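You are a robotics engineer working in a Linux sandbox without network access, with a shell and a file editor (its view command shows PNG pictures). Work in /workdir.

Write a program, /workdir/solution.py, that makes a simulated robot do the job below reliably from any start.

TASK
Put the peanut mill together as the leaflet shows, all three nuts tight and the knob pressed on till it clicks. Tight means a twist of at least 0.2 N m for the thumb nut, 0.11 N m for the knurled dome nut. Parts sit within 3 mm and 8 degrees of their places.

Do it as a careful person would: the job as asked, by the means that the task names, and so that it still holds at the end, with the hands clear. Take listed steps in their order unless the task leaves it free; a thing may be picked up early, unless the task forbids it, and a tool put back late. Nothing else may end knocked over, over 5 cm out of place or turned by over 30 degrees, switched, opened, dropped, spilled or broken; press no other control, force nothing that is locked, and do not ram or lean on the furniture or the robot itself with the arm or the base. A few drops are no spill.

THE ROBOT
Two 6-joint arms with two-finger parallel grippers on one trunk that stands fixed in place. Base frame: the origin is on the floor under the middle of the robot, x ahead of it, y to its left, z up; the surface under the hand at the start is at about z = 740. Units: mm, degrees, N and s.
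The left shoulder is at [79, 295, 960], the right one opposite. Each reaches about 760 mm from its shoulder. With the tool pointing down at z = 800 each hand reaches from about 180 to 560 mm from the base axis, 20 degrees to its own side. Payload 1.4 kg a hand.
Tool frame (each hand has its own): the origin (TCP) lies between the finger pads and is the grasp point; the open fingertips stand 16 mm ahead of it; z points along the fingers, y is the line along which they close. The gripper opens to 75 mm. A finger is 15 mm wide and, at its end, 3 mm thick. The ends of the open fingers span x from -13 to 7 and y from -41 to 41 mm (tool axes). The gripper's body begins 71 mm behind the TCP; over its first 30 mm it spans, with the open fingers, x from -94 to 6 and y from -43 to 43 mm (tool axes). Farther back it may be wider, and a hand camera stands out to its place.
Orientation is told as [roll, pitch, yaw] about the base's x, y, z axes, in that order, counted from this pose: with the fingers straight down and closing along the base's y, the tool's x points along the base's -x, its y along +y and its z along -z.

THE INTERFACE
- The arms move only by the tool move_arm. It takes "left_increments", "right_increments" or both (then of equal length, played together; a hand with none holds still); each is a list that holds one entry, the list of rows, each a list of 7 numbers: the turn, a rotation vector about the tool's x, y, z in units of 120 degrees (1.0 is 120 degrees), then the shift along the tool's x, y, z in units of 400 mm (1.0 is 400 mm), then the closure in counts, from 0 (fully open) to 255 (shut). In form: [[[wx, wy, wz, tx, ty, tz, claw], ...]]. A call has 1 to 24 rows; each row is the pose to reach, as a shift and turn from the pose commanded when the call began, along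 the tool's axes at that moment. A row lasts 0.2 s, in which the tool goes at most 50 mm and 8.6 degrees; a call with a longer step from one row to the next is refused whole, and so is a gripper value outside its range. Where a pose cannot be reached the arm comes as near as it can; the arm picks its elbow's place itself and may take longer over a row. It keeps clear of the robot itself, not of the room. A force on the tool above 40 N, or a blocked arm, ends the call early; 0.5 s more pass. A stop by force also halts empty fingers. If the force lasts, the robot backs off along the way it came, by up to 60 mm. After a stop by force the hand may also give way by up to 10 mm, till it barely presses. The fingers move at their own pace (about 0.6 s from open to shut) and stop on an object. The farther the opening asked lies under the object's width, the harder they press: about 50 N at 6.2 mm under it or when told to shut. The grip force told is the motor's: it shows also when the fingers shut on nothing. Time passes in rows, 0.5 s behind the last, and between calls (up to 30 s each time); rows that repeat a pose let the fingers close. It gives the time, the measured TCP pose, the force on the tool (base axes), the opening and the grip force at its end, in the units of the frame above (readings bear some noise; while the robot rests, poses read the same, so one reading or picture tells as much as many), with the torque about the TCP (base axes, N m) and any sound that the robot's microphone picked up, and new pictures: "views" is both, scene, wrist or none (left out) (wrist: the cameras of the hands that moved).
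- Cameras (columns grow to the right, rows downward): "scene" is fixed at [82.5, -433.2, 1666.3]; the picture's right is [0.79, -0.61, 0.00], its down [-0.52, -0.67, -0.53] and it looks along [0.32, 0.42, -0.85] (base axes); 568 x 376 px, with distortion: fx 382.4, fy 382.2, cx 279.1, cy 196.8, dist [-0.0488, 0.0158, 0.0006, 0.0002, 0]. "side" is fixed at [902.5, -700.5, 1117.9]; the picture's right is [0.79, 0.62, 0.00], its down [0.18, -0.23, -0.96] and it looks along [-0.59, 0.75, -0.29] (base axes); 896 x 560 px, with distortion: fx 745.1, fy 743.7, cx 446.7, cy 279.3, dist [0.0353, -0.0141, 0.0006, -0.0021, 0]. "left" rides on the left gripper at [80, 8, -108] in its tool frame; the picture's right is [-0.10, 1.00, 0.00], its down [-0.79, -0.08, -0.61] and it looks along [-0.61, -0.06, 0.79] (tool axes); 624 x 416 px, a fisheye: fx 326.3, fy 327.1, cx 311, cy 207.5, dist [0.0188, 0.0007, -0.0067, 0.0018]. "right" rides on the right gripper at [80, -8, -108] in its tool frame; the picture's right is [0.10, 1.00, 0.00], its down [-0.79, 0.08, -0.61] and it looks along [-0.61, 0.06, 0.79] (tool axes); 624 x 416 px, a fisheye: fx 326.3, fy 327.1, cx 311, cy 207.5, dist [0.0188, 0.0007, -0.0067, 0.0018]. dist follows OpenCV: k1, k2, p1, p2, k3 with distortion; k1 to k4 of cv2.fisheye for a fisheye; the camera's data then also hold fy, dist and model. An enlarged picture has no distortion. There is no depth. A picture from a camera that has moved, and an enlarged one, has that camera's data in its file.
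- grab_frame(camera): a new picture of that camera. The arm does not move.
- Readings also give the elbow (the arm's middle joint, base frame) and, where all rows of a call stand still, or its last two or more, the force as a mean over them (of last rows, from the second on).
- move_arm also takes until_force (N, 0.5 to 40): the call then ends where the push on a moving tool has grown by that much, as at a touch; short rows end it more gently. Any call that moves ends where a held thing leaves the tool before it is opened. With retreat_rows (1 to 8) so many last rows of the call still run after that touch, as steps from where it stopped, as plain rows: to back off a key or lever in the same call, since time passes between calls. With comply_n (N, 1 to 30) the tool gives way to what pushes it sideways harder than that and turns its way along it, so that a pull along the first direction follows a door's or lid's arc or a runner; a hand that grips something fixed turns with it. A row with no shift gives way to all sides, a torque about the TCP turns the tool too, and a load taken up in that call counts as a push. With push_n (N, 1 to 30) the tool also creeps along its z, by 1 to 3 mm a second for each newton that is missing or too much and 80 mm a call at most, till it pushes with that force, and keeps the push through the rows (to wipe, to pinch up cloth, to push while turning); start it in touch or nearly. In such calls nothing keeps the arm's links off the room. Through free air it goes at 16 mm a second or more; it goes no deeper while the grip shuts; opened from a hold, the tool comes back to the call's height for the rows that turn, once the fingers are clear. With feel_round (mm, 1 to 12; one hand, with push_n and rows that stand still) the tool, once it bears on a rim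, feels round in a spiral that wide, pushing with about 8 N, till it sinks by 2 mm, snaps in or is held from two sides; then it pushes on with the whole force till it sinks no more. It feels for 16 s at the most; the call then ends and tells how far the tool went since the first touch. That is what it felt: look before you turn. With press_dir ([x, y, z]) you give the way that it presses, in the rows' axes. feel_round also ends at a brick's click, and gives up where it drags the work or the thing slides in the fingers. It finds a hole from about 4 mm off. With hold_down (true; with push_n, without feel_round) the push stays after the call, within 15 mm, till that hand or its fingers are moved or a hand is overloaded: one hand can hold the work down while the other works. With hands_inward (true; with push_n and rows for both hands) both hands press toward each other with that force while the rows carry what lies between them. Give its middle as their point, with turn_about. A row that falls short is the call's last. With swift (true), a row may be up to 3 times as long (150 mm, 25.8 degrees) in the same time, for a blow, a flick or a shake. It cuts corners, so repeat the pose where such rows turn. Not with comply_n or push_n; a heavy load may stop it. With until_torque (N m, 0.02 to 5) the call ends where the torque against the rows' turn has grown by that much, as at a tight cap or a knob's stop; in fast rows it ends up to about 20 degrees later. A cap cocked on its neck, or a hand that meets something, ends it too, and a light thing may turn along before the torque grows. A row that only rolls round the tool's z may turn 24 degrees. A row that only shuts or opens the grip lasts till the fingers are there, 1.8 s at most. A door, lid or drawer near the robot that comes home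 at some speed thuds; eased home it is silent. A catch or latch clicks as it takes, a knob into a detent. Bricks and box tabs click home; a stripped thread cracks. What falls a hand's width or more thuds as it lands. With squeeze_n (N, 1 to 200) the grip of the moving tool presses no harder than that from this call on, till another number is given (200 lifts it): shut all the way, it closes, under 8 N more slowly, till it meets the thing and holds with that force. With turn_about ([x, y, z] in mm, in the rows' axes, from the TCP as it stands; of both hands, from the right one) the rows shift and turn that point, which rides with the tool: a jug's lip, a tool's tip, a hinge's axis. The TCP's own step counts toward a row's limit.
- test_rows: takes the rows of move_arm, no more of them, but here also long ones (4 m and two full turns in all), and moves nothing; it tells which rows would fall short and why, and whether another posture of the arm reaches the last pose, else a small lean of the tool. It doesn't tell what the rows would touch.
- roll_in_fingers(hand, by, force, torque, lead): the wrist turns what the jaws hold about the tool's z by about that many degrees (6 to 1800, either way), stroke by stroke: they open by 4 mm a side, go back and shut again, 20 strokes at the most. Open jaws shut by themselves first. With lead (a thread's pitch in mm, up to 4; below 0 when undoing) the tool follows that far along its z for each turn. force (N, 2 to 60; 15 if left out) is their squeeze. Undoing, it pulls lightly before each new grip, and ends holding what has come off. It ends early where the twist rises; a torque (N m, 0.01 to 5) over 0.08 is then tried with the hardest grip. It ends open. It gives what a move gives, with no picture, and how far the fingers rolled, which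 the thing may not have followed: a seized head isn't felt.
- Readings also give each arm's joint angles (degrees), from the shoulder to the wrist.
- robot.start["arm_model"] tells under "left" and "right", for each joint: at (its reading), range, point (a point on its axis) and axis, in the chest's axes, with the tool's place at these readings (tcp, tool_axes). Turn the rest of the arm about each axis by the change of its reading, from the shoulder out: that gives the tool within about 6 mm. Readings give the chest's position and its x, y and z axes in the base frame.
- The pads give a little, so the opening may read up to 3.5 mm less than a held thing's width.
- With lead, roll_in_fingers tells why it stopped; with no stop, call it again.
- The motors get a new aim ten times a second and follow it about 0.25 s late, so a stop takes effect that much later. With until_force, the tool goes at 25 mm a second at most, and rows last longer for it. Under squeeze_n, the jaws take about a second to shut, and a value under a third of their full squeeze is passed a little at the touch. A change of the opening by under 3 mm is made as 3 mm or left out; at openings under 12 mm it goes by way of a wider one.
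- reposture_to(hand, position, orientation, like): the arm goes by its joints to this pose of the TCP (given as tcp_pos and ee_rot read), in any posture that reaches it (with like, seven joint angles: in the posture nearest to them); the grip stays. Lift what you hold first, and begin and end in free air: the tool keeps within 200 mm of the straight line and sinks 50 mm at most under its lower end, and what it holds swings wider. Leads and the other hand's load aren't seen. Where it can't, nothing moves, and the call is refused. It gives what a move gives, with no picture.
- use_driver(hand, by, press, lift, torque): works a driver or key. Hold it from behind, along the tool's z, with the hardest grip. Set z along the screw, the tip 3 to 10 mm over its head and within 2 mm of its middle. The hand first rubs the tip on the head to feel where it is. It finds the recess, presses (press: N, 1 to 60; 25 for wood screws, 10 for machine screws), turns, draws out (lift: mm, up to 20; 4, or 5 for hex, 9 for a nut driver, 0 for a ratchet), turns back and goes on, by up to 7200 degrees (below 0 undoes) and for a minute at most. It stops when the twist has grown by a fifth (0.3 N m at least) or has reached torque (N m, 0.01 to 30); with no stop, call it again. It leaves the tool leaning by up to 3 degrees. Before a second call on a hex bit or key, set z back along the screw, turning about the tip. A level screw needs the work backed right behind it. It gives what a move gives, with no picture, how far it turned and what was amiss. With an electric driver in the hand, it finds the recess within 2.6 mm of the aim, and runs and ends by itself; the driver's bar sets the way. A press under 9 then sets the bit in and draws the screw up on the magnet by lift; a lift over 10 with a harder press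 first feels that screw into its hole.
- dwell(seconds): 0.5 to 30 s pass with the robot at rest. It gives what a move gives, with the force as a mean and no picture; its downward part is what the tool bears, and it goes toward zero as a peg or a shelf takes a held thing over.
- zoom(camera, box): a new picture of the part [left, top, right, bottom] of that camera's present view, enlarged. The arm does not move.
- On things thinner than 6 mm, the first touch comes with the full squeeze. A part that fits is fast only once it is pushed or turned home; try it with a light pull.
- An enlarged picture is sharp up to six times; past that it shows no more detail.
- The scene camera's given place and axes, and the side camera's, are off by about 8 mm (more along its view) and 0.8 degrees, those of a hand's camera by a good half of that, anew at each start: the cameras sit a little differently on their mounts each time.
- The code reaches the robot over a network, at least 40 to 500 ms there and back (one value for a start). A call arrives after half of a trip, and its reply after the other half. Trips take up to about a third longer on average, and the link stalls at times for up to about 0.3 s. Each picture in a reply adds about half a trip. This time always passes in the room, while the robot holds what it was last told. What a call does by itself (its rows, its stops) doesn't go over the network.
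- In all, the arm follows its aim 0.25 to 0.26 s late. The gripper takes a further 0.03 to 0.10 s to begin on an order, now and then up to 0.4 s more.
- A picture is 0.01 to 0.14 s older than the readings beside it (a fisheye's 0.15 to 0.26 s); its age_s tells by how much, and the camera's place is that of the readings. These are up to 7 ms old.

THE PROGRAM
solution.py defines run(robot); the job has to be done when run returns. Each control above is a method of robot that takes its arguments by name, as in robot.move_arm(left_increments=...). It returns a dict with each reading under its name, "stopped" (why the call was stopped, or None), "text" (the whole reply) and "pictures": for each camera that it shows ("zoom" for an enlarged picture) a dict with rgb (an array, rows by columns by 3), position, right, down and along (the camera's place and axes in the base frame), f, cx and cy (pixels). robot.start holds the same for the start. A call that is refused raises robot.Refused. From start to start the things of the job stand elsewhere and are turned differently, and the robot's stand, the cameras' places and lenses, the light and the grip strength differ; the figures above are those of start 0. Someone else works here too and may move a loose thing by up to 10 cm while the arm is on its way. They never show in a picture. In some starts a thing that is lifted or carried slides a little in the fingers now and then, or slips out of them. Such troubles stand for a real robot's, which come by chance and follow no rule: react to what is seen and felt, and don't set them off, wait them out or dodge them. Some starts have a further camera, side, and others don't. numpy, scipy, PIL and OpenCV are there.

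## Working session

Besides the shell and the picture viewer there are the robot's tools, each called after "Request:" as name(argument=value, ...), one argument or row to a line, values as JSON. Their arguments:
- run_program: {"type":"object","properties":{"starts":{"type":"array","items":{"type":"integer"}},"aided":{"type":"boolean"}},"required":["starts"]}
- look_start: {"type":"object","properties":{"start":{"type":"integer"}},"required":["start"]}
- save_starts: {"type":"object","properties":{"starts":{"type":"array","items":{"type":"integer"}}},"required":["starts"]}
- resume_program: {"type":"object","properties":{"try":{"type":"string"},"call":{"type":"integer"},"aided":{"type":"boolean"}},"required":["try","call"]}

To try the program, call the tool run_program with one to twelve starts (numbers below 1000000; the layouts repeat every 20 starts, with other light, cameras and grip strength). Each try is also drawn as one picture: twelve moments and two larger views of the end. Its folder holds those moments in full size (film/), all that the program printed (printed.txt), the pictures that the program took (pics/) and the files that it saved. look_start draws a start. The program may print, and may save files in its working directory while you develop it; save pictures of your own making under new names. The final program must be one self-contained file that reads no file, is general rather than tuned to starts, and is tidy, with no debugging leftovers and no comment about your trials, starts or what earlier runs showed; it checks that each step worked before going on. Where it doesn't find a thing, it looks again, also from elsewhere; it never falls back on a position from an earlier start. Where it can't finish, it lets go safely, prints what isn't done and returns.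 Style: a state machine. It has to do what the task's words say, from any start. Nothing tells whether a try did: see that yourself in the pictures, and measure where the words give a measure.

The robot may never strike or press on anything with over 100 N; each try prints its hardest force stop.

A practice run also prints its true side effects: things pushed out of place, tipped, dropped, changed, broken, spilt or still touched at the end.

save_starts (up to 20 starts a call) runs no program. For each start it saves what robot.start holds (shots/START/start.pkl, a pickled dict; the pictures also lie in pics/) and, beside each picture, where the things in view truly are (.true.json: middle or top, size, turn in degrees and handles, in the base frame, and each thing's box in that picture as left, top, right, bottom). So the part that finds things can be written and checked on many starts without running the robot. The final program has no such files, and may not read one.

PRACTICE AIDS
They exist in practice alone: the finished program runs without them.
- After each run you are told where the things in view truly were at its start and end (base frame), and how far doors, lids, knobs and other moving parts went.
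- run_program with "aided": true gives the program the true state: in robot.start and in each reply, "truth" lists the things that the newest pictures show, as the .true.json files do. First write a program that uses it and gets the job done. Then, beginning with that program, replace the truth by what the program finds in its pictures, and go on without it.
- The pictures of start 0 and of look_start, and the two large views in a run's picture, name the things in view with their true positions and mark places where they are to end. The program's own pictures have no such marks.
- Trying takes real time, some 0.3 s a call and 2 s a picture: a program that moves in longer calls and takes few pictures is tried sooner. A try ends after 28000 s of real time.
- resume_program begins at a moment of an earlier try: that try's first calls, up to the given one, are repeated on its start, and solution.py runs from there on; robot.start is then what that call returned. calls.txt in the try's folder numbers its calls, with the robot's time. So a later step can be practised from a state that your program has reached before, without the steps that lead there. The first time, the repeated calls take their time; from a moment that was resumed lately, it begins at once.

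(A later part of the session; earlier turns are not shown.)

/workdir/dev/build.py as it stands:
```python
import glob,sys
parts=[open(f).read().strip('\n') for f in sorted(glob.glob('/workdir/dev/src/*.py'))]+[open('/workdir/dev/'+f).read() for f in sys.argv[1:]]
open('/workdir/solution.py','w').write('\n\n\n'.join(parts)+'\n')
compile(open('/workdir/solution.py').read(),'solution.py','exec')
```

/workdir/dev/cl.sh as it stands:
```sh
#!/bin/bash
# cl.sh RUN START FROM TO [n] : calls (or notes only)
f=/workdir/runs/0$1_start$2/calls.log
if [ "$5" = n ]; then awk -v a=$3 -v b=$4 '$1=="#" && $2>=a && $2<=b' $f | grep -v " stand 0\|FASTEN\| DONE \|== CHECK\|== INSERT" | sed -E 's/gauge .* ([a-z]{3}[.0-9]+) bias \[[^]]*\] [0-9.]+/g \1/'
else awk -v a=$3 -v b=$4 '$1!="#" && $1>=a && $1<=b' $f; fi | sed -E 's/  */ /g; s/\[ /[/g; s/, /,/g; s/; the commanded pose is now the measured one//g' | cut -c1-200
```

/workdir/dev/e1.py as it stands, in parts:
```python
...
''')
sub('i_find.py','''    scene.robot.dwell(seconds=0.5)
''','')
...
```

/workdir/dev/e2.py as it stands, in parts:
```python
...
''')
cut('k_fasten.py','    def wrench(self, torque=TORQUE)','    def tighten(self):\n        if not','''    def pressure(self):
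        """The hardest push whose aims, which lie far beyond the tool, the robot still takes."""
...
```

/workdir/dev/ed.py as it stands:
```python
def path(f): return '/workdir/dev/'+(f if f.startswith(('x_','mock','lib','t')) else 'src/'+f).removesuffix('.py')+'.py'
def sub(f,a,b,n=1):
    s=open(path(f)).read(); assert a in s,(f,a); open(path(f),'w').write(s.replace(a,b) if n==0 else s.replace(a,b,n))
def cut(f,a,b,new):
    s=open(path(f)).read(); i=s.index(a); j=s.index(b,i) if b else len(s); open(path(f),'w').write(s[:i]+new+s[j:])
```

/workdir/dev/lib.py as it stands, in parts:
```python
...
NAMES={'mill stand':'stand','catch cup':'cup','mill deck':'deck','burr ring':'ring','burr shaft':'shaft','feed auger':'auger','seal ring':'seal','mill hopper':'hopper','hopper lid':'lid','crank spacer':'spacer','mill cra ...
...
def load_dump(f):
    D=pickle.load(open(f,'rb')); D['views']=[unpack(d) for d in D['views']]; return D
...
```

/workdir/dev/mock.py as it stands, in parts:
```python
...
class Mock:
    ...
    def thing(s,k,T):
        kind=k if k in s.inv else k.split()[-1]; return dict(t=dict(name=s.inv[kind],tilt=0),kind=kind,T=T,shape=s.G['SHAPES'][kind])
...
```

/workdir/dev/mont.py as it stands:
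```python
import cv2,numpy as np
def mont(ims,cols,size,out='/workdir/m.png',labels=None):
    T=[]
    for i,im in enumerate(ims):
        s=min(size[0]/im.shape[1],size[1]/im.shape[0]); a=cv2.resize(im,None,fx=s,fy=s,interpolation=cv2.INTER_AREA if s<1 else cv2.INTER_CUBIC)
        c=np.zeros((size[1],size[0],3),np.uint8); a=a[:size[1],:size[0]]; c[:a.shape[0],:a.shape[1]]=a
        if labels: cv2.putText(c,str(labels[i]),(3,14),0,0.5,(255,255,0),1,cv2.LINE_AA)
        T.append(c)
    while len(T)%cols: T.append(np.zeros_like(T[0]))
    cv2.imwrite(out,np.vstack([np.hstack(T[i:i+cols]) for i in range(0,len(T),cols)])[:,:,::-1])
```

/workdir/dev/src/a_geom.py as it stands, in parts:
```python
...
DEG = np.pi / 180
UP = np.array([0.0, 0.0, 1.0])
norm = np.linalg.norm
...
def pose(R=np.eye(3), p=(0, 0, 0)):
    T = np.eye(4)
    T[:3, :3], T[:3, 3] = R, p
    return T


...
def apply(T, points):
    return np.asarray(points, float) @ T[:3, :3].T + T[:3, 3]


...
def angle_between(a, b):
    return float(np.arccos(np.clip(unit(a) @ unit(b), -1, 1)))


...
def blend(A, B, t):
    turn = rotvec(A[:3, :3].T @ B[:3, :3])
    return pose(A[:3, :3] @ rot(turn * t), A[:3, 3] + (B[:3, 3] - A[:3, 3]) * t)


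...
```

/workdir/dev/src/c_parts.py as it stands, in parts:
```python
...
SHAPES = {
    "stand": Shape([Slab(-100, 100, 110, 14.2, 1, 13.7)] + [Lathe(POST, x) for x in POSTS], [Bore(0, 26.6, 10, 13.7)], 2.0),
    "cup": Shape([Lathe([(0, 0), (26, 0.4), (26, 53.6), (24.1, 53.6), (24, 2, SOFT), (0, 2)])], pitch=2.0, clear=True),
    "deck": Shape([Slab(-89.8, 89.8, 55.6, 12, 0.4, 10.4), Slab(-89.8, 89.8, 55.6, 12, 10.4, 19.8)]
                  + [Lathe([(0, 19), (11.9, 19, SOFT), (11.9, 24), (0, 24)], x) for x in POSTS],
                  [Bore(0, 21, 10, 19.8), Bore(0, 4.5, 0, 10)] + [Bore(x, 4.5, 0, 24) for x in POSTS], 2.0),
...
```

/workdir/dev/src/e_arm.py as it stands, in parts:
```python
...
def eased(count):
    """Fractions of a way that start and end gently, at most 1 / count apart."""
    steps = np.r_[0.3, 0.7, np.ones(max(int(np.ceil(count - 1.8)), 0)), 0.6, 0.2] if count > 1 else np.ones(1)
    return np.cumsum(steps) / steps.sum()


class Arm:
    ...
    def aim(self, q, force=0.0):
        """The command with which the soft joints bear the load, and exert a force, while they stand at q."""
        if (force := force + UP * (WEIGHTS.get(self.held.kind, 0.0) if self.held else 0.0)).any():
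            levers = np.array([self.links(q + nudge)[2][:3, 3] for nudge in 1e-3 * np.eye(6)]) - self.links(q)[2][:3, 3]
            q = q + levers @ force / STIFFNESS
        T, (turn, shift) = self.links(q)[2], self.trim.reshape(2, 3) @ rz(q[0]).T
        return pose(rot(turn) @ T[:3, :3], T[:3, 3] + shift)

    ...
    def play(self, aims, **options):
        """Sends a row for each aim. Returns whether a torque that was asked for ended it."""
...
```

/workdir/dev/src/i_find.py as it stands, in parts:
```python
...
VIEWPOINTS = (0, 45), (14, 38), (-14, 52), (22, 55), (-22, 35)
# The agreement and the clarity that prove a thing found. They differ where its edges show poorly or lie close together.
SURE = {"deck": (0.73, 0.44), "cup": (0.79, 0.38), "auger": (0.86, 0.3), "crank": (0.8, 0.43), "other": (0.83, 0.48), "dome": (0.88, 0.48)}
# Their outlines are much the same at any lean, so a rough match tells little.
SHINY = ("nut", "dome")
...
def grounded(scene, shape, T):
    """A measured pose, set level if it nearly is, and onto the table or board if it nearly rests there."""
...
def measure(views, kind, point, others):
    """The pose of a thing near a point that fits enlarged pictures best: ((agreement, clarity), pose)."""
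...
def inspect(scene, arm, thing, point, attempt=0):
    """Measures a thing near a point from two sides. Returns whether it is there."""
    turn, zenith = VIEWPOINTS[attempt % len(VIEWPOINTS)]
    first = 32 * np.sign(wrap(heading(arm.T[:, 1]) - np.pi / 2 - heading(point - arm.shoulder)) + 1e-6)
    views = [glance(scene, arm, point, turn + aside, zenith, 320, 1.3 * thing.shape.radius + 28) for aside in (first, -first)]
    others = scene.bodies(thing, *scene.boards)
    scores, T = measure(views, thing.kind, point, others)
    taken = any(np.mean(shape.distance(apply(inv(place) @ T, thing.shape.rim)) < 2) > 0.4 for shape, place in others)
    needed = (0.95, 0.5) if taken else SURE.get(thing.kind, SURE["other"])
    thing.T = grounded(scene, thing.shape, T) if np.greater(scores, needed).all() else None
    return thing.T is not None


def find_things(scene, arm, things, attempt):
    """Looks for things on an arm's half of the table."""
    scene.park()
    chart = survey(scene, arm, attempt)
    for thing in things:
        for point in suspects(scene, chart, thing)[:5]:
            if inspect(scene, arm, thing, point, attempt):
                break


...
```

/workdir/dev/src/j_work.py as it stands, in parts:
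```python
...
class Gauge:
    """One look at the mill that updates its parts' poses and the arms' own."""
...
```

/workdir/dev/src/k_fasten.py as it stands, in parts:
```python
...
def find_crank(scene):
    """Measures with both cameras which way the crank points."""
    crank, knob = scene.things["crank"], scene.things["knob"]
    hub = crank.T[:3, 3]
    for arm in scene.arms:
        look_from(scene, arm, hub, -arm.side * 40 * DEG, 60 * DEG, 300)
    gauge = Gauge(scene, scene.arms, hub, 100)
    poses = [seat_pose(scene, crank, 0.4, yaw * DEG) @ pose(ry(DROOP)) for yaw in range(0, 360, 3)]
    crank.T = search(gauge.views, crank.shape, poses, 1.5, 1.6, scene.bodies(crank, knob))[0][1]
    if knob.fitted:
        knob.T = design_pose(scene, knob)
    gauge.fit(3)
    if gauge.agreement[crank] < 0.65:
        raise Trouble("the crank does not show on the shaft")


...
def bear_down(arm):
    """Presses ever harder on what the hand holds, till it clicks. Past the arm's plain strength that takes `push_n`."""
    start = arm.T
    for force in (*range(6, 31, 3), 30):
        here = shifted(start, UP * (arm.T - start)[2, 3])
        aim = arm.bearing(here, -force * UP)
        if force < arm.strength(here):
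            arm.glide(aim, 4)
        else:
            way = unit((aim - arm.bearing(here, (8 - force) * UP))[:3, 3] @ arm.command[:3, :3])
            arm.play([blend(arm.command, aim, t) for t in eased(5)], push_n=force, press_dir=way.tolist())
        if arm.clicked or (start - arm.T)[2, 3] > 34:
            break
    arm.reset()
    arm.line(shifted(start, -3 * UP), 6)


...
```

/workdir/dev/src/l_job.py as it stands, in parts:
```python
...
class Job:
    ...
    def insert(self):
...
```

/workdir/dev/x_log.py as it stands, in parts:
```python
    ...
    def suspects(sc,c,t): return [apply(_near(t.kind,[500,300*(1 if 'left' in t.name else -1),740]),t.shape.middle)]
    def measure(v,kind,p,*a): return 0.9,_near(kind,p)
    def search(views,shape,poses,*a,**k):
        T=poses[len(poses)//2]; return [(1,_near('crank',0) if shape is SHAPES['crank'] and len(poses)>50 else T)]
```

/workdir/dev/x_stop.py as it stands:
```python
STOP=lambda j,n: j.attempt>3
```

```bash
cd /workdir/dev; cat > /tmp/e.py <<'EOF'
import sys; sys.path.insert(0,'/workdir/dev')
from ed import *
sub('k_fasten.py','(*range(6, 31, 3), 30)','(6, 9, *range(12, 31, 2))')
sub('k_fasten.py','''            arm.play([blend(arm.command, aim, t) for t in eased(5)], push_n''','''            turned = pose(aim[:3, :3], arm.command[:3, 3])
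            arm.play([blend(arm.command, turned, t) for t in eased(5)], push_n''')
EOF
python3 /tmp/e.py; cat > t37.py <<'EOF'
import re,glob,sys,numpy as np
from collections import Counter,defaultdict
V=defaultdict(list); feel=Counter(); ff=Counter()
for f in sorted(glob.glob(f'/workdir/runs/0{sys.argv[1]}_start*/notes.log')):
    s=f.split('start')[1].split('/')[0]; st=''
    for l in open(f):
        w=l.split(); tag=f'{s}/{w[1]}'
        if w[2]=='==': st=l.split('==')[1].split(' t ')[0].strip()
        elif 'heard' in l and 'snap' not in l: print(tag,st,l[l.index('heard'):][:30].strip())
        elif w[2]=='feel': (feel if w[3]=='True' else ff)[st.split()[-1]+('' if w[3]=='True' else s)]+=1
        elif w[2]=='close': V['close'].append((float(re.search(r' (\d\.\d+) \[',l).group(1)),tag,st[5:]))
        elif w[2]=='stand': V['stand'].append((float(w[3]),tag))
        elif w[2]=='seated':
            m=re.search(r'(True|False) (\S+) \[([^]]*)\] \[([^]]*)\]',l)
            if not m or m[1]=='False': print(tag,l[6:130].strip()); continue
            p,a=np.array(m[3].split(),float),np.array(m[4].split(),float); k=st.split()[-1]
            V['seat'].append((float(m[2]),tag,k)); V['aside'].append((-round(float(np.hypot(*p[:2])),1),tag,k)); V['lean'].append((-round(float(np.hypot(*a)),1),tag,k))
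        elif w[2]=='gauge' and ' rel ' in l:
            a=re.findall(r'([a-z]{3})(\d?\.\d\d)',l.split('bias')[0])[-1]
            if st.split()[-1][:3]==a[0]: V['held'].append((float(a[1]),tag,a[0]))
for k,v in V.items(): print(k,*[' '.join(map(str,x))+';' for x in sorted(v)[:7]])
print(dict(feel),dict(ff))
EOF
python3 t37.py 27; ./cl.sh 27 112 1279 1302 n | cut -c1-100; grep "^# 128[0-9] gauge" ../runs/027_start112/notes.log | cut -c1-140;  ./cl.sh 27 113 505 560 n | grep -v step | cut -c1-170
```

```text
104/618 INSERT left nut heard: thud']
stand 0.77 102/1363; 0.77 102/1425; 0.77 102/527; 0.79 107/1366; 0.79 111/1096; 0.79 119/884; 0.8 100/812;
close 0.83 107/274 deck; 0.83 113/1061 dome; 0.86 102/263 deck; 0.86 102/373 shaft; 0.86 109/245 cup; 0.86 119/362 shaft; 0.87 100/468 shaft;
held 0.81 102/540 hop; 0.81 104/606 nut; 0.81 119/991 cra; 0.84 102/559 hop; 0.84 102/564 hop; 0.84 108/1057 cra; 0.85 102/1096 cra;
seat 0.76 112/307 deck; 0.8 102/414 shaft; 0.8 102/581 hopper; 0.81 107/496 auger; 0.82 109/419 shaft; 0.83 102/322 deck; 0.83 107/1064 crank;
aside -3.6 107/1431 knob; -3.1 111/1459 knob; -2.9 114/1349 knob; -2.8 119/1283 knob; -2.7 107/1395 knob; -2.7 110/1410 knob; -2.6 102/1398 knob;
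lean -4.9 113/1055 crank; -4.8 109/1353 knob; -4.7 108/1473 knob; -4.6 107/1431 knob; -4.4 112/1257 knob; -4.4 112/1308 knob; -4.4 119/1283 knob;
{'cup': 2, 'deck': 17, 'ring': 12, 'auger': 17, 'seal': 11, 'nut': 17, 'knob': 5, 'shaft': 13, 'hopper': 6, 'lid': 3, 'spacer': 4, 'crank': 16, 'dome': 3} {'deck102': 1, 'ring104': 1, 'shaft108': 1, 'shaft110': 1, 'knob110': 1, 'deck111': 1, 'shaft111': 1, 'spacer111': 2, 'auger113': 1, 'dome113': 2, 'shaft114': 1, 'shaft119': 1}
# 1287 g kno.74
# 1287 TROUBLE the crank does not show on the shaft
# 1287 == RECOVER knob t 2408 cpu 181
# 1298 g kno.86
# 1300 g kno.88
# 1287 gauge sta.69 cup.84 dec.77 sea.80 hop.72 nut.75 nut.74 lid.72 spa.73 cra.69 dom.75 kno.74 bias [-1.   0.5 -0.2] 0.5
# 510 g sha.98
# 510 seated auger True 0.96 [0.42 -0.49 -0.39] [0.01 1.02] [428,-6,853] yaw -91 tilt 180 z [838,868]
# 510 == PICK seal t 820 cpu 106
# 510 plan seal left score 6.3 open 70.3 tilt 45 q [6. 17. 155. -33. -27. -27.] rest 3 
# 516 close seal 0.98 [356.21 393.82 759.73] [371,389,760] yaw -89 tilt 0 z [758,762]
# 523 grip seal 35.4
# 524 TEXT stopped in row 2 (left hand): the held thing left the tool ['stopped in row 2 (left hand): the held thing left the tool']
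# 524 TROUBLE the left arm stopped: stopped in row 2 (left hand): the held thing left the tool
# 524 == RECOVER seal t 846 cpu 110
# 536 g aug.75 rel [0.51 0.45 125.62] lean [-0.12 0.19] yaw 46.0 [427,-5,955] yaw -167 tilt 0 z [953,957]
# 540 g sea.95 rel [-0.2 -0.09 116.41] lean [-1.43 -1.32] yaw 39.0 [428,-6,948] yaw -167 tilt 0 z [945,950]
# 545 g sea.95 rel [1.49 -2.15 19.44] lean [1.36 1.96] yaw 42.3 [429,-8,851] yaw -166 tilt 2 z [848,855]
# 550 g sea.96 rel [1.16 0.23 12.51] lean [0.29 0.09] yaw 37.8 [429,-5,845] yaw -166 tilt 0 z [842,847]
# 558 feel aim 0.1 at [-2.3 1.5 0. ] trim [1. -1.3 -2.2] [-0.4 -0.1 -0.1]
# 558 feel True 0.0
```

```bash
cd /workdir/dev; grep -n "turned = pose" src/k_fasten.py; python3 - <<'EOF'
from ed import *
sub('k_fasten.py','gauge = Gauge(scene, scene.arms, hub, 100)','gauge = Gauge(scene, scene.arms, hub, 100, reach=6)')
EOF
cat > t23.py <<'EOF'
from lib import *
for k in sys.argv[1].split(','):
  print(k,end=': ')
  for f in sorted(glob.glob(f'/workdir/runs/{os.environ.get("R","027_start*")}/*measure_{k}.pkl')):
    D=load_dump(f); th=D['things']
    others=[(SHAPES[n if n in SHAPES else n.split()[-1]],T) for n,T in th.items() if T is not None and 'board' not in n and norm(T[:2,3]-D['point'][:2])>12]
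    t=min([t for t in D['truth'].values() if NAMES.get(t['name'])==k],key=lambda t:norm(t['centre']-D['point']))
    if np.ravel(D['result'][0])[0]<0.72: continue
    s,T=measure(D['views'],k,D['point'],others); d=norm(apply(T,SHAPES[k].middle)-t['centre']); e=angle_between(T[:3,2],UP)/DEG
    print(f"{100*s[0]:.0f}/{100*s[1]:.0f}{'' if d<28 else 'F'}"+(f"({e:.0f}/{t['tilt']:.0f})" if d<28 and abs(e-t['tilt'])>3 else ''),end=' ',flush=True)
  print()
EOF
(timeout 400 python3 t23.py auger,cup,shaft > /tmp/a.txt 2>&1 &); timeout 400 python3 t23.py crank,deck,dome; cat /tmp/a.txt
```

```text
222:            turned = pose(aim[:3, :3], arm.command[:3, 3])
crank: 76/27F 81/28F 75/32F 81/48(82/76) 82/29F 74/27F 82/30F 92/68 96/77 93/67 92/76 94/73 93/64 90/73 93/69 91/70 96/77 96/80 91/75 
deck: 89/58 84/57 89/59 88/63 88/59 85/57 84/59 91/62 92/62 86/61 87/60 82/55 
dome: 85/22F 84/32F 92/21F 98/69 99/71 97/59 99/72 79/30F 100/68 100/71 99/66 99/67 99/71 97/62 98/67 80/29F auger: 96/67 93/50 95/68 90/49 93/67 94/69 94/58 92/68 95/70 96/54 87/62(4/0) 89/56 
cup: 96/66 93/58 92/61 95/61 93/61 88/55 88/61 95/66 96/69 94/69 91/58 93/52 
shaft: 91/71 87/66 90/66 89/69 89/67 89/67 90/71 92/72 92/70 89/70 86/66 88/67 
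```

```bash
cd /workdir/dev; sed -i 's/def measure(v,kind,p,\*a): return 0.9,/def measure(v,kind,p,*a): return (0.9,0.7),/' x_log.py; python3 build.py x_common.py x_stop.py x_log.py; (python3 mock.py 20 > /tmp/m20.txt 2>&1 &); python3 mock.py 27 > /tmp/m33.txt 2>&1; sleep 15; tail -n 8 /tmp/m20.txt /tmp/m33.txt | cut -c1-200; cat /tmp/a.txt
```

```text
==> /tmp/m20.txt <==
The mill is assembled.
calls 1193 cpu 76 MB 173
mock 20 sim 2004 pics 243 cpu 78

==> /tmp/m33.txt <==
The mill is assembled.
calls 1205 cpu 74 MB 173
mock 27 sim 2050 pics 244 cpu 75
auger: 96/67 93/50 95/68 90/49 93/67 94/69 94/58 92/68 95/70 96/54 87/62(4/0) 89/56 
cup: 96/66 93/58 92/61 95/61 93/61 88/55 88/61 95/66 96/69 94/69 91/58 93/52 
shaft: 91/71 87/66 90/66 89/69 89/67 89/67 90/71 92/72 92/70 89/70 86/66 88/67 
```

```bash
cd /workdir/dev; python3 - <<'EOF'
from ed import *
cut('i_find.py','# The agreement and the clarity that prove','# Their outlines','''# The agreement that proves a thing found is less where edges show poorly, and more where they lie close together.
SURE = {"deck": 0.73, "cup": 0.8, "crank": 0.8, "auger": 0.86, "dome": 0.88}
''')
sub('i_find.py','''    scores, T = measure(views, thing.kind, point, others)
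''','''    (score, clear), T = measure(views, thing.kind, point, others)
''')
cut('i_find.py','    needed = (0.95, 0.5)','def find_things','''    found = clear > 0.42 and score > (0.95 if taken else SURE.get(thing.kind, 0.83))
    thing.T = grounded(scene, thing.shape, T) if found else None
    return found


''')
EOF
python3 build.py x_common.py x_stop.py x_log.py; python3 mock.py 25 2>&1 | tail -3
```

```text
The mill is assembled.
calls 1198 cpu 74 MB 174
mock 25 sim 1997 pics 242 cpu 74
```

Request:
run_program(
  starts=[120,121,122,123,124,125,126,127,135,136,137,138],
  aided=true,
)

```text
start 120: the program ran to its end; ended at 2636 s after 1309 calls; force stops 0; side effects: none; picture: runs/030_start120/film.png
truly, at the start (base frame, mm): mill stand middle [440.0, -6.0, 798.0], turned 48.0 degrees; catch cup middle [404.0, 483.0, 767.0], turned -3.0 degrees; mill deck middle [560.0, 325.0, 761.0], turned -90.0 degrees; burr ring middle [475.0, 253.0, 759.0], turned -90.0 degrees; burr shaft middle [480.0, 320.0, 809.0], turned -90.0 degrees; feed auger middle [338.0, 299.0, 764.0], turned -79.0 degrees; seal ring middle [375.0, 387.0, 760.0], turned -90.0 degrees; mill hopper middle [557.0, -314.0, 774.0], turned 66.0 degrees; hopper lid middle [439.0, -218.0, 761.0], turned -88.0 degrees; crank spacer middle [331.0, -261.0, 760.0], turned -88.0 degrees; mill crank middle [384.0, -399.0, 752.0], turned -2.0 degrees; thumb nut middle [431.0, 325.0, 756.0], turned -33.0 degrees; thumb nut middle [334.0, -163.0, 752.0], turned 99.0 degrees; knurled dome nut middle [432.0, -338.0, 758.0], turned 89.0 degrees; crank knob middle [408.0, -290.0, 768.0], turned -97.0 degrees; burr board middle [460.0, 325.0, 749.0], turned -90.0 degrees
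truly, at the end (base frame, mm): mill stand middle [416.0, -5.0, 798.0], turned 80.0 degrees; catch cup middle [416.0, -6.0, 778.0], turned -87.0 degrees; mill deck middle [415.0, -6.0, 822.0], turned -100.0 degrees; burr ring middle [416.0, -6.0, 830.0], turned -178.0 degrees; burr shaft middle [416.0, -5.0, 871.0], turned -159.0 degrees; feed auger middle [416.0, -6.0, 853.0], turned 135.0 degrees; seal ring middle [415.0, -7.0, 832.0], turned -114.0 degrees; mill hopper middle [416.0, -6.0, 860.0], turned 80.0 degrees; hopper lid middle [416.0, -5.0, 891.0], turned -13.0 degrees; crank spacer middle [416.0, -5.0, 906.0], turned -46.0 degrees; mill crank middle [422.0, 29.0, 918.0], turned 81.0 degrees; thumb nut middle [429.0, 69.0, 848.0], turned -84.0 degrees; thumb nut middle [403.0, -79.0, 848.0], turned -23.0 degrees; knurled dome nut middle [417.0, -5.0, 930.0], turned 126.0 degrees; crank knob middle [427.0, 63.0, 927.0], turned 20.0 degrees; burr board middle [460.0, 325.0, 749.0], turned -90.0 degrees
The mill is assembled.
calls 1309 cpu 206 MB 275

start 121: the program ran to its end; ended at 2626 s after 1407 calls; force stops 0; side effects: none; picture: runs/030_start121/film.png
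truly, at the start (base frame, mm): mill stand middle [482.0, 93.0, 798.0], turned -134.0 degrees; catch cup middle [508.0, 520.0, 767.0], turned -15.0 degrees; mill deck middle [610.0, 375.0, 761.0], turned -90.0 degrees; burr ring middle [478.0, 342.0, 759.0], turned -108.0 degrees; burr shaft middle [530.0, 370.0, 809.0], turned -90.0 degrees; feed auger middle [405.0, 315.0, 764.0], turned 28.0 degrees; seal ring middle [425.0, 437.0, 760.0], turned -90.0 degrees; mill hopper middle [607.0, -225.0, 774.0], turned -90.0 degrees; hopper lid middle [488.0, -186.0, 761.0], turned -132.0 degrees; crank spacer middle [405.0, -205.0, 760.0], turned -90.0 degrees; mill crank middle [418.0, -283.0, 760.0], turned 41.0 degrees; thumb nut middle [487.0, 276.0, 756.0], turned 169.0 degrees; thumb nut middle [376.0, -136.0, 756.0], turned 78.0 degrees; knurled dome nut middle [607.0, -409.0, 749.0], turned 89.0 degrees; crank knob middle [558.0, -368.0, 759.0], turned -44.0 degrees; crank board middle [510.0, -225.0, 749.0], turned -90.0 degrees
truly, at the end (base frame, mm): mill stand middle [409.0, 48.0, 798.0], turned -97.0 degrees; catch cup middle [408.0, 49.0, 778.0], turned -67.0 degrees; mill deck middle [408.0, 48.0, 822.0], turned -97.0 degrees; burr ring middle [408.0, 48.0, 830.0], turned -160.0 degrees; burr shaft middle [408.0, 48.0, 871.0], turned 84.0 degrees; feed auger middle [408.0, 48.0, 853.0], turned -97.0 degrees; seal ring middle [408.0, 47.0, 832.0], turned -157.0 degrees; mill hopper middle [408.0, 48.0, 860.0], turned -97.0 degrees; hopper lid middle [408.0, 47.0, 891.0], turned -102.0 degrees; crank spacer middle [408.0, 47.0, 906.0], turned -57.0 degrees; mill crank middle [405.0, 13.0, 918.0], turned -96.0 degrees; thumb nut middle [418.0, 122.0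, 848.0], turned 110.0 degrees; thumb nut middle [399.0, -27.0, 848.0], turned 63.0 degrees; knurled dome nut middle [408.0, 47.0, 930.0], turned 25.0 degrees; crank knob middle [402.0, -22.0, 927.0], turned -11.0 degrees; burr board middle [510.0, 375.0, 749.0], turned -90.0 degrees
The mill is assembled.
calls 1407 cpu 197 MB 278

start 122: the program ran to its end; ended at 2501 s after 1416 calls; force stops 0; side effects: none; picture: runs/030_start122/film.png
truly, at the start (base frame, mm): mill stand middle [587.0, -16.0, 798.0], turned -97.0 degrees; catch cup middle [526.0, 450.0, 767.0], turned 56.0 degrees; mill deck middle [726.0, 266.0, 761.0], turned 108.0 degrees; burr ring middle [459.0, 268.0, 756.0], turned 149.0 degrees; burr shaft middle [630.0, 270.0, 809.0], turned -90.0 degrees; feed auger middle [568.0, 133.0, 750.0], turned 5.0 degrees; seal ring middle [525.0, 337.0, 760.0], turned -90.0 degrees; mill hopper middle [749.0, -388.0, 774.0], turned -55.0 degrees; hopper lid middle [601.0, -238.0, 761.0], turned -26.0 degrees; crank spacer middle [505.0, -305.0, 760.0], turned -90.0 degrees; mill crank middle [508.0, -453.0, 758.0], turned -125.0 degrees; thumb nut middle [575.0, 257.0, 756.0], turned -176.0 degrees; thumb nut middle [494.0, -241.0, 756.0], turned -45.0 degrees; knurled dome nut middle [619.0, -448.0, 753.0], turned 10.0 degrees; crank knob middle [555.0, -379.0, 768.0], turned 77.0 degrees; crank board middle [610.0, -325.0, 749.0], turned -90.0 degrees
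truly, at the end (base frame, mm): mill stand middle [505.0, -6.0, 798.0], turned -92.0 degrees; catch cup middle [505.0, -7.0, 778.0], turned 17.0 degrees; mill deck middle [505.0, -6.0, 822.0], turned 88.0 degrees; burr ring middle [505.0, -6.0, 830.0], turned 56.0 degrees; burr shaft middle [506.0, -5.0, 871.0], turned 148.0 degrees; feed auger middle [505.0, -6.0, 853.0], turned 94.0 degrees; seal ring middle [506.0, -5.0, 832.0], turned -125.0 degrees; mill hopper middle [506.0, -6.0, 860.0], turned 88.0 degrees; hopper lid middle [506.0, -5.0, 891.0], turned -2.0 degrees; crank spacer middle [506.0, -5.0, 906.0], turned -26.0 degrees; mill crank middle [508.0, 30.0, 918.0], turned 88.0 degrees; thumb nut middle [508.0, 69.0, 848.0], turned 135.0 degrees; thumb nut middle [503.0, -81.0, 848.0], turned -56.0 degrees; knurled dome nut middle [506.0, -4.0, 930.0], turned -58.0 degrees; crank knob middle [509.0, 65.0, 927.0], turned 170.0 degrees; crank board middle [610.0, -325.0, 749.0], turned -90.0 degrees
1340 FASTEN: the left arm stopped: stopped in row 8 (left hand): the arm was blocked; the commanded pose is now the measured one
1343 RECOVER: the left arm stopped: out of reach
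The mill is assembled.
calls 1416 cpu 187 MB 271

start 123: the program ran to its end; ended at 2863 s after 1558 calls; force stops 0; side effects: none; picture: runs/030_start123/film.png
truly, at the start (base frame, mm): mill stand middle [430.0, -149.0, 798.0], turned 85.0 degrees; catch cup middle [451.0, 257.0, 776.0], turned -90.0 degrees; mill deck middle [560.0, 175.0, 761.0], turned -90.0 degrees; burr ring middle [489.0, 80.0, 759.0], turned 5.0 degrees; burr shaft middle [480.0, 170.0, 809.0], turned -90.0 degrees; feed auger middle [289.0, 257.0, 750.0], turned 94.0 degrees; seal ring middle [375.0, 237.0, 760.0], turned -90.0 degrees; mill hopper middle [557.0, -425.0, 774.0], turned -90.0 degrees; hopper lid middle [465.0, -365.0, 761.0], turned -90.0 degrees; crank spacer middle [355.0, -405.0, 760.0], turned -90.0 degrees; mill crank middle [382.0, -475.0, 766.0], turned -23.0 degrees; thumb nut middle [417.0, 92.0, 756.0], turned 138.0 degrees; thumb nut middle [338.0, -317.0, 756.0], turned -62.0 degrees; knurled dome nut middle [408.0, -619.0, 749.0], turned -114.0 degrees; crank knob middle [570.0, -609.0, 759.0], turned -138.0 degrees; crank board middle [460.0, -425.0, 749.0], turned -90.0 degrees
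truly, at the end (base frame, mm): mill stand middle [413.0, -85.0, 798.0], turned 86.0 degrees; catch cup middle [413.0, -86.0, 778.0], turned -155.0 degrees; mill deck middle [413.0, -86.0, 822.0], turned -94.0 degrees; burr ring middle [413.0, -85.0, 830.0], turned -14.0 degrees; burr shaft middle [413.0, -85.0, 871.0], turned -154.0 degrees; feed auger middle [413.0, -85.0, 853.0], turned 65.0 degrees; seal ring middle [413.0, -86.0, 832.0], turned -150.0 degrees; mill hopper middle [413.0, -85.0, 860.0], turned -94.0 degrees; hopper lid middle [413.0, -84.0, 891.0], turned -48.0 degrees; crank spacer middle [414.0, -84.0, 906.0], turned -47.0 degrees; mill crank middle [416.0, -50.0, 918.0], turned 86.0 degrees; thumb nut middle [417.0, -10.0, 848.0], turned 111.0 degrees; thumb nut middle [408.0, -160.0, 848.0], turned 17.0 degrees; knurled dome nut middle [414.0, -84.0, 930.0], turned -110.0 degrees; crank knob middle [418.0, -15.0, 927.0], turned -63.0 degrees; crank board middle [460.0, -425.0, 749.0], turned -90.0 degrees
215 FIND: not found: auger
271 FIND: not found: auger
379 FIND: not found: auger
The mill is assembled.
calls 1558 cpu 407 MB 278

start 124: the program ran to its end; ended at 2647 s after 1465 calls; force stops 0; side effects: none; picture: runs/030_start124/film.png
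truly, at the start (base frame, mm): mill stand middle [523.0, -158.0, 798.0], turned -15.0 degrees; catch cup middle [400.0, 347.0, 767.0], turned -33.0 degrees; mill deck middle [610.0, 175.0, 761.0], turned -90.0 degrees; burr ring middle [486.0, 84.0, 759.0], turned 119.0 degrees; burr shaft middle [530.0, 170.0, 809.0], turned -90.0 degrees; feed auger middle [380.0, 172.0, 764.0], turned 127.0 degrees; seal ring middle [425.0, 237.0, 760.0], turned -90.0 degrees; mill hopper middle [637.0, -461.0, 774.0], turned -109.0 degrees; hopper lid middle [414.0, -336.0, 761.0], turned 7.0 degrees; crank spacer middle [405.0, -405.0, 760.0], turned -90.0 degrees; mill crank middle [501.0, -564.0, 751.0], turned -172.0 degrees; thumb nut middle [361.0, 70.0, 750.0], turned 122.0 degrees; thumb nut middle [450.0, -396.0, 756.0], turned 90.0 degrees; knurled dome nut middle [520.0, -428.0, 758.0], turned 47.0 degrees; crank knob middle [544.0, -619.0, 759.0], turned 36.0 degrees; burr board middle [510.0, 175.0, 749.0], turned -90.0 degrees
truly, at the end (base frame, mm): mill stand middle [408.0, -94.0, 798.0], turned -82.0 degrees; catch cup middle [408.0, -94.0, 778.0], turned -26.0 degrees; mill deck middle [408.0, -93.0, 822.0], turned -82.0 degrees; burr ring middle [409.0, -93.0, 830.0], turned 98.0 degrees; burr shaft middle [409.0, -94.0, 870.0], turned 95.0 degrees; feed auger middle [409.0, -93.0, 853.0], turned -110.0 degrees; seal ring middle [410.0, -93.0, 832.0], turned -141.0 degrees; mill hopper middle [409.0, -94.0, 860.0], turned -82.0 degrees; hopper lid middle [409.0, -93.0, 891.0], turned -33.0 degrees; crank spacer middle [409.0, -94.0, 906.0], turned -134.0 degrees; mill crank middle [405.0, -59.0, 918.0], turned 95.0 degrees; thumb nut middle [398.0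, -19.0, 848.0], turned 114.0 degrees; thumb nut middle [419.0, -168.0, 848.0], turned 97.0 degrees; knurled dome nut middle [409.0, -93.0, 930.0], turned -41.0 degrees; crank knob middle [402.0, -25.0, 928.0], turned 113.0 degrees; crank board middle [510.0, -425.0, 749.0], turned -90.0 degrees
325 PICK: the ring is not where it was
The mill is assembled.
calls 1465 cpu 200 MB 271

start 125: the program ran to its end; ended at 3144 s after 1443 calls; force stops 0; side effects: none; picture: runs/030_start125/film.png
truly, at the start (base frame, mm): mill stand middle [578.0, -9.0, 798.0], turned -4.0 degrees; catch cup middle [551.0, 422.0, 767.0], turned -158.0 degrees; mill deck middle [681.0, 219.0, 761.0], turned -67.0 degrees; burr ring middle [567.0, 159.0, 757.0], turned -111.0 degrees; burr shaft middle [580.0, 270.0, 809.0], turned -90.0 degrees; feed auger middle [529.0, 254.0, 764.0], turned 106.0 degrees; seal ring middle [475.0, 337.0, 760.0], turned -90.0 degrees; mill hopper middle [657.0, -325.0, 774.0], turned -90.0 degrees; hopper lid middle [565.0, -265.0, 761.0], turned -90.0 degrees; crank spacer middle [455.0, -305.0, 760.0], turned -90.0 degrees; mill crank middle [563.0, -487.0, 751.0], turned -58.0 degrees; thumb nut middle [454.0, 224.0, 756.0], turned 58.0 degrees; thumb nut middle [440.0, -207.0, 751.0], turned 13.0 degrees; knurled dome nut middle [573.0, -361.0, 758.0], turned -180.0 degrees; crank knob middle [493.0, -513.0, 759.0], turned 8.0 degrees; crank board middle [560.0, -325.0, 749.0], turned -90.0 degrees
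truly, at the end (base frame, mm): mill stand middle [448.0, -27.0, 798.0], turned -80.0 degrees; catch cup middle [448.0, -28.0, 778.0], turned 142.0 degrees; mill deck middle [448.0, -28.0, 822.0], turned -80.0 degrees; burr ring middle [448.0, -28.0, 830.0], turned -112.0 degrees; burr shaft middle [449.0, -27.0, 871.0], turned 161.0 degrees; feed auger middle [448.0, -28.0, 853.0], turned 2.0 degrees; seal ring middle [447.0, -28.0, 832.0], turned -125.0 degrees; mill hopper middle [448.0, -28.0, 860.0], turned -80.0 degrees; hopper lid middle [448.0, -27.0, 891.0], turned -58.0 degrees; crank spacer middle [449.0, -27.0, 906.0], turned -54.0 degrees; mill crank middle [443.0, 7.0, 918.0], turned 101.0 degrees; thumb nut middle [435.0, 47.0, 848.0], turned 15.0 degrees; thumb nut middle [461.0, -101.0, 848.0], turned -23.0 degrees; knurled dome nut middle [449.0, -26.0, 930.0], turned 118.0 degrees; crank knob middle [436.0, 41.0, 927.0], turned 89.0 degrees; crank board middle [560.0, -325.0, 749.0], turned -90.0 degrees
886 PICK: the lid is not where it was
The mill is assembled.
calls 1443 cpu 197 MB 271

start 126: the program ran to its end; ended at 2555 s after 1359 calls; force stops 0; side effects: none; picture: runs/030_start126/film.png
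truly, at the start (base frame, mm): mill stand middle [478.0, -16.0, 798.0], turned -19.0 degrees; catch cup middle [605.0, 452.0, 767.0], turned 5.0 degrees; mill deck middle [610.0, 275.0, 761.0], turned -90.0 degrees; burr ring middle [525.0, 203.0, 759.0], turned -90.0 degrees; burr shaft middle [530.0, 270.0, 809.0], turned -90.0 degrees; feed auger middle [459.0, 169.0, 764.0], turned 172.0 degrees; seal ring middle [425.0, 337.0, 760.0], turned -90.0 degrees; mill hopper middle [638.0, -362.0, 774.0], turned 120.0 degrees; hopper lid middle [487.0, -278.0, 761.0], turned 127.0 degrees; crank spacer middle [405.0, -305.0, 760.0], turned -90.0 degrees; mill crank middle [436.0, -415.0, 760.0], turned 127.0 degrees; thumb nut middle [484.0, 259.0, 756.0], turned 172.0 degrees; thumb nut middle [415.0, -250.0, 756.0], turned -90.0 degrees; knurled dome nut middle [528.0, -414.0, 758.0], turned -116.0 degrees; crank knob middle [596.0, -486.0, 759.0], turned -167.0 degrees; crank board middle [510.0, -325.0, 749.0], turned -90.0 degrees
truly, at the end (base frame, mm): mill stand middle [416.0, -31.0, 798.0], turned -81.0 degrees; catch cup middle [416.0, -32.0, 778.0], turned -71.0 degrees; mill deck middle [416.0, -32.0, 822.0], turned -81.0 degrees; burr ring middle [416.0, -32.0, 830.0], turned -141.0 degrees; burr shaft middle [416.0, -32.0, 871.0], turned 41.0 degrees; feed auger middle [416.0, -32.0, 853.0], turned -47.0 degrees; seal ring middle [415.0, -31.0, 832.0], turned -125.0 degrees; mill hopper middle [416.0, -32.0, 860.0], turned 99.0 degrees; hopper lid middle [416.0, -31.0, 891.0], turned 138.0 degrees; crank spacer middle [416.0, -31.0, 906.0], turned -99.0 degrees; mill crank middle [409.0, 2.0, 918.0], turned 101.0 degrees; thumb nut middle [405.0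, 43.0, 848.0], turned 110.0 degrees; thumb nut middle [427.0, -105.0, 848.0], turned -101.0 degrees; knurled dome nut middle [416.0, -31.0, 930.0], turned 93.0 degrees; crank knob middle [402.0, 36.0, 928.0], turned -117.0 degrees; crank board middle [510.0, -325.0, 749.0], turned -90.0 degrees
The mill is assembled.
calls 1359 cpu 207 MB 278

start 127: the program ran to its end; ended at 2765 s after 1476 calls; force stops 0; side effects: none; picture: runs/030_start127/film.png
truly, at the start (base frame, mm): mill stand middle [530.0, -101.0, 798.0], turned 34.0 degrees; catch cup middle [419.0, 393.0, 767.0], turned 162.0 degrees; mill deck middle [602.0, 284.0, 761.0], turned 161.0 degrees; burr ring middle [312.0, 165.0, 757.0], turned -126.0 degrees; burr shaft middle [480.0, 220.0, 809.0], turned -90.0 degrees; feed auger middle [619.0, 200.0, 750.0], turned 92.0 degrees; seal ring middle [375.0, 287.0, 760.0], turned -90.0 degrees; mill hopper middle [578.0, -403.0, 774.0], turned -96.0 degrees; hopper lid middle [487.0, -340.0, 761.0], turned -81.0 degrees; crank spacer middle [355.0, -355.0, 760.0], turned -90.0 degrees; mill crank middle [400.0, -421.0, 769.0], turned -90.0 degrees; thumb nut middle [453.0, 161.0, 756.0], turned -133.0 degrees; thumb nut middle [310.0, -429.0, 750.0], turned 69.0 degrees; knurled dome nut middle [458.0, -494.0, 753.0], turned 31.0 degrees; crank knob middle [426.0, -552.0, 759.0], turned -121.0 degrees; burr board middle [460.0, 225.0, 749.0], turned -90.0 degrees
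truly, at the end (base frame, mm): mill stand middle [400.0, -27.0, 798.0], turned 82.0 degrees; catch cup middle [400.0, -28.0, 778.0], turned 94.0 degrees; mill deck middle [400.0, -27.0, 822.0], turned 82.0 degrees; burr ring middle [400.0, -27.0, 830.0], turned -50.0 degrees; burr shaft middle [400.0, -27.0, 871.0], turned 85.0 degrees; feed auger middle [400.0, -27.0, 853.0], turned 58.0 degrees; seal ring middle [400.0, -28.0, 832.0], turned -158.0 degrees; mill hopper middle [401.0, -27.0, 860.0], turned -98.0 degrees; hopper lid middle [401.0, -26.0, 891.0], turned -30.0 degrees; crank spacer middle [400.0, -26.0, 906.0], turned -58.0 degrees; mill crank middle [404.0, 8.0, 918.0], turned 85.0 degrees; thumb nut middle [411.0, 47.0, 848.0], turned -169.0 degrees; thumb nut middle [390.0, -101.0, 848.0], turned -45.0 degrees; knurled dome nut middle [401.0, -26.0, 930.0], turned -1.0 degrees; crank knob middle [407.0, 43.0, 928.0], turned -49.0 degrees; crank board middle [460.0, -375.0, 749.0], turned -90.0 degrees
205 FIND: not found: crank
913 PICK: the lid is not where it was
The mill is assembled.
calls 1476 cpu 224 MB 271

start 135: the program ran to its end; ended at 2615 s after 1429 calls; force stops 0; side effects: none; picture: runs/030_start135/film.png
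truly, at the start (base frame, mm): mill stand middle [566.0, 26.0, 798.0], turned 178.0 degrees; catch cup middle [426.0, 479.0, 767.0], turned -117.0 degrees; mill deck middle [660.0, 325.0, 761.0], turned -90.0 degrees; burr ring middle [525.0, 279.0, 759.0], turned 179.0 degrees; burr shaft middle [580.0, 320.0, 809.0], turned -90.0 degrees; feed auger middle [445.0, 297.0, 764.0], turned 8.0 degrees; seal ring middle [475.0, 387.0, 760.0], turned -90.0 degrees; mill hopper middle [675.0, -301.0, 774.0], turned -98.0 degrees; hopper lid middle [465.0, -168.0, 761.0], turned -81.0 degrees; crank spacer middle [455.0, -255.0, 760.0], turned -90.0 degrees; mill crank middle [500.0, -321.0, 769.0], turned -90.0 degrees; thumb nut middle [428.0, 248.0, 756.0], turned -148.0 degrees; thumb nut middle [442.0, -371.0, 756.0], turned 31.0 degrees; knurled dome nut middle [651.0, -467.0, 749.0], turned -159.0 degrees; crank knob middle [595.0, -416.0, 759.0], turned -40.0 degrees; crank board middle [560.0, -275.0, 749.0], turned -90.0 degrees
truly, at the end (base frame, mm): mill stand middle [444.0, -7.0, 798.0], turned 101.0 degrees; catch cup middle [444.0, -8.0, 778.0], turned 171.0 degrees; mill deck middle [443.0, -7.0, 822.0], turned -79.0 degrees; burr ring middle [443.0, -8.0, 830.0], turned 127.0 degrees; burr shaft middle [444.0, -7.0, 871.0], turned 41.0 degrees; feed auger middle [443.0, -7.0, 853.0], turned 97.0 degrees; seal ring middle [443.0, -8.0, 832.0], turned -138.0 degrees; mill hopper middle [444.0, -8.0, 860.0], turned -79.0 degrees; hopper lid middle [443.0, -7.0, 891.0], turned -56.0 degrees; crank spacer middle [444.0, -7.0, 906.0], turned -96.0 degrees; mill crank middle [438.0, 27.0, 918.0], turned 101.0 degrees; thumb nut middle [429.0, 66.0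, 848.0], turned 160.0 degrees; thumb nut middle [458.0, -81.0, 848.0], turned 43.0 degrees; knurled dome nut middle [444.0, -7.0, 930.0], turned 108.0 degrees; crank knob middle [431.0, 61.0, 928.0], turned 32.0 degrees; burr board middle [560.0, 325.0, 749.0], turned -90.0 degrees
1274 PICK: the knob is not where it was
The mill is assembled.
calls 1429 cpu 193 MB 277

start 136: the program ran to its end; ended at 1013 s after 608 calls; force stops 0; side effects: none; picture: runs/030_start136/film.png
truly, at the start (base frame, mm): mill stand middle [607.0, 11.0, 798.0], turned -30.0 degrees; catch cup middle [448.0, 437.0, 767.0], turned -97.0 degrees; mill deck middle [654.0, 221.0, 761.0], turned 103.0 degrees; burr ring middle [561.0, 185.0, 759.0], turned 117.0 degrees; burr shaft middle [580.0, 270.0, 809.0], turned -90.0 degrees; feed auger middle [434.0, 233.0, 764.0], turned -160.0 degrees; seal ring middle [475.0, 337.0, 760.0], turned -90.0 degrees; mill hopper middle [704.0, -371.0, 773.0], turned -95.0 degrees; hopper lid middle [521.0, -297.0, 761.0], turned -92.0 degrees; crank spacer middle [450.0, -320.0, 760.0], turned -90.0 degrees; mill crank middle [456.0, -436.0, 760.0], turned 135.0 degrees; thumb nut middle [479.0, 232.0, 756.0], turned 145.0 degrees; thumb nut middle [447.0, -242.0, 756.0], turned 137.0 degrees; knurled dome nut middle [589.0, -383.0, 758.0], turned 43.0 degrees; crank knob middle [533.0, -512.0, 759.0], turned 66.0 degrees; crank board middle [555.0, -340.0, 749.0], turned -90.0 degrees
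truly, at the end (base frame, mm): mill stand middle [445.0, -30.0, 798.0], turned -86.0 degrees; catch cup middle [444.0, -31.0, 778.0], turned -153.0 degrees; mill deck middle [444.0, -30.0, 822.0], turned 94.0 degrees; burr ring middle [444.0, -31.0, 830.0], turned 97.0 degrees; burr shaft middle [444.0, -31.0, 870.0], turned -125.0 degrees; feed auger middle [444.0, -31.0, 853.0], turned -149.0 degrees; seal ring middle [445.0, -31.0, 832.0], turned -121.0 degrees; mill hopper middle [780.0, -320.0, 765.0], turned -96.0 degrees; hopper lid middle [521.0, -297.0, 761.0], turned -92.0 degrees; crank spacer middle [450.0, -320.0, 760.0], turned -90.0 degrees; mill crank middle [456.0, -436.0, 760.0], turned 135.0 degrees; thumb nut middle [479.0, 232.0, 756.0], turned 145.0 degrees; thumb nut middle [447.0, -242.0, 756.0], turned 137.0 degrees; knurled dome nut middle [589.0, -383.0, 758.0], turned 43.0 degrees; crank knob middle [533.0, -512.0, 759.0], turned 66.0 degrees; crank board middle [555.0, -340.0, 749.0], turned -90.0 degrees
509 PICK: the hopper is not where it was
541 PICK: no hand can take the hopper as it seems to lie
576 PICK: no hand can take the hopper as it seems to lie
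608 PICK: no hand can take the hopper as it seems to lie
calls 608 cpu 137 MB 276

start 137: the program ran to its end; ended at 2915 s after 1418 calls; force stops 0; side effects: none; picture: runs/030_start137/film.png
truly, at the start (base frame, mm): mill stand middle [636.0, -50.0, 798.0], turned -134.0 degrees; catch cup middle [568.0, 432.0, 767.0], turned -99.0 degrees; mill deck middle [660.0, 275.0, 761.0], turned -90.0 degrees; burr ring middle [541.0, 206.0, 759.0], turned -17.0 degrees; burr shaft middle [580.0, 270.0, 809.0], turned -90.0 degrees; feed auger middle [411.0, 382.0, 755.0], turned -96.0 degrees; seal ring middle [475.0, 337.0, 760.0], turned -90.0 degrees; mill hopper middle [694.0, -361.0, 774.0], turned -123.0 degrees; hopper lid middle [565.0, -265.0, 761.0], turned -90.0 degrees; crank spacer middle [455.0, -305.0, 760.0], turned -90.0 degrees; mill crank middle [500.0, -371.0, 769.0], turned -90.0 degrees; thumb nut middle [424.0, 254.0, 756.0], turned -5.0 degrees; thumb nut middle [496.0, -258.0, 756.0], turned 156.0 degrees; knurled dome nut middle [573.0, -491.0, 749.0], turned 152.0 degrees; crank knob middle [542.0, -386.0, 768.0], turned -95.0 degrees; crank board middle [560.0, -325.0, 749.0], turned -90.0 degrees
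truly, at the end (base frame, mm): mill stand middle [458.0, -5.0, 798.0], turned -95.0 degrees; catch cup middle [457.0, -6.0, 778.0], turned -139.0 degrees; mill deck middle [457.0, -5.0, 822.0], turned -95.0 degrees; burr ring middle [458.0, -5.0, 830.0], turned -36.0 degrees; burr shaft middle [457.0, -4.0, 871.0], turned -97.0 degrees; feed auger middle [457.0, -4.0, 853.0], turned -52.0 degrees; seal ring middle [458.0, -5.0, 832.0], turned -124.0 degrees; mill hopper middle [458.0, -4.0, 860.0], turned -95.0 degrees; hopper lid middle [458.0, -4.0, 891.0], turned -51.0 degrees; crank spacer middle [457.0, -3.0, 906.0], turned -135.0 degrees; mill crank middle [462.0, 31.0, 918.0], turned 83.0 degrees; thumb nut middle [464.0, 70.0, 848.0], turned -52.0 degrees; thumb nut middle [451.0, -79.0, 848.0], turned 146.0 degrees; knurled dome nut middle [458.0, -3.0, 930.0], turned -131.0 degrees; crank knob middle [466.0, 65.0, 927.0], turned -56.0 degrees; crank board middle [560.0, -325.0, 749.0], turned -90.0 degrees
The mill is assembled.
calls 1418 cpu 195 MB 276

start 138: the program ran to its end; ended at 2717 s after 1456 calls; force stops 0; side effects: none; picture: runs/030_start138/film.png
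truly, at the start (base frame, mm): mill stand middle [545.0, -33.0, 798.0], turned 149.0 degrees; catch cup middle [594.0, 450.0, 767.0], turned -52.0 degrees; mill deck middle [660.0, 275.0, 761.0], turned -90.0 degrees; burr ring middle [571.0, 157.0, 757.0], turned -16.0 degrees; burr shaft middle [580.0, 270.0, 809.0], turned -90.0 degrees; feed auger middle [392.0, 211.0, 750.0], turned 96.0 degrees; seal ring middle [475.0, 337.0, 760.0], turned -90.0 degrees; mill hopper middle [682.0, -369.0, 774.0], turned -129.0 degrees; hopper lid middle [548.0, -262.0, 761.0], turned 96.0 degrees; crank spacer middle [440.0, -321.0, 760.0], turned -86.0 degrees; mill crank middle [492.0, -447.0, 760.0], turned -130.0 degrees; thumb nut middle [528.0, 225.0, 756.0], turned 88.0 degrees; thumb nut middle [414.0, -413.0, 756.0], turned -39.0 degrees; knurled dome nut middle [497.0, -366.0, 758.0], turned -9.0 degrees; crank knob middle [562.0, -348.0, 768.0], turned -86.0 degrees; crank board middle [546.0, -334.0, 749.0], turned -86.0 degrees
truly, at the end (base frame, mm): mill stand middle [445.0, -31.0, 798.0], turned 98.0 degrees; catch cup middle [445.0, -32.0, 778.0], turned -111.0 degrees; mill deck middle [445.0, -32.0, 822.0], turned -83.0 degrees; burr ring middle [445.0, -32.0, 830.0], turned -38.0 degrees; burr shaft middle [445.0, -31.0, 871.0], turned 35.0 degrees; feed auger middle [445.0, -31.0, 853.0], turned 178.0 degrees; seal ring middle [444.0, -32.0, 832.0], turned -126.0 degrees; mill hopper middle [446.0, -31.0, 860.0], turned -83.0 degrees; hopper lid middle [445.0, -30.0, 891.0], turned 118.0 degrees; crank spacer middle [445.0, -30.0, 906.0], turned -109.0 degrees; mill crank middle [442.0, 4.0, 918.0], turned 95.0 degrees; thumb nut middle [435.0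, 43.0, 848.0], turned 41.0 degrees; thumb nut middle [455.0, -105.0, 848.0], turned -12.0 degrees; knurled dome nut middle [445.0, -30.0, 930.0], turned -128.0 degrees; crank knob middle [439.0, 39.0, 927.0], turned -28.0 degrees; crank board middle [546.0, -334.0, 749.0], turned -86.0 degrees
15 CALIBRATE: what looked like the stand is not it
The mill is assembled.
calls 1456 cpu 210 MB 277
```

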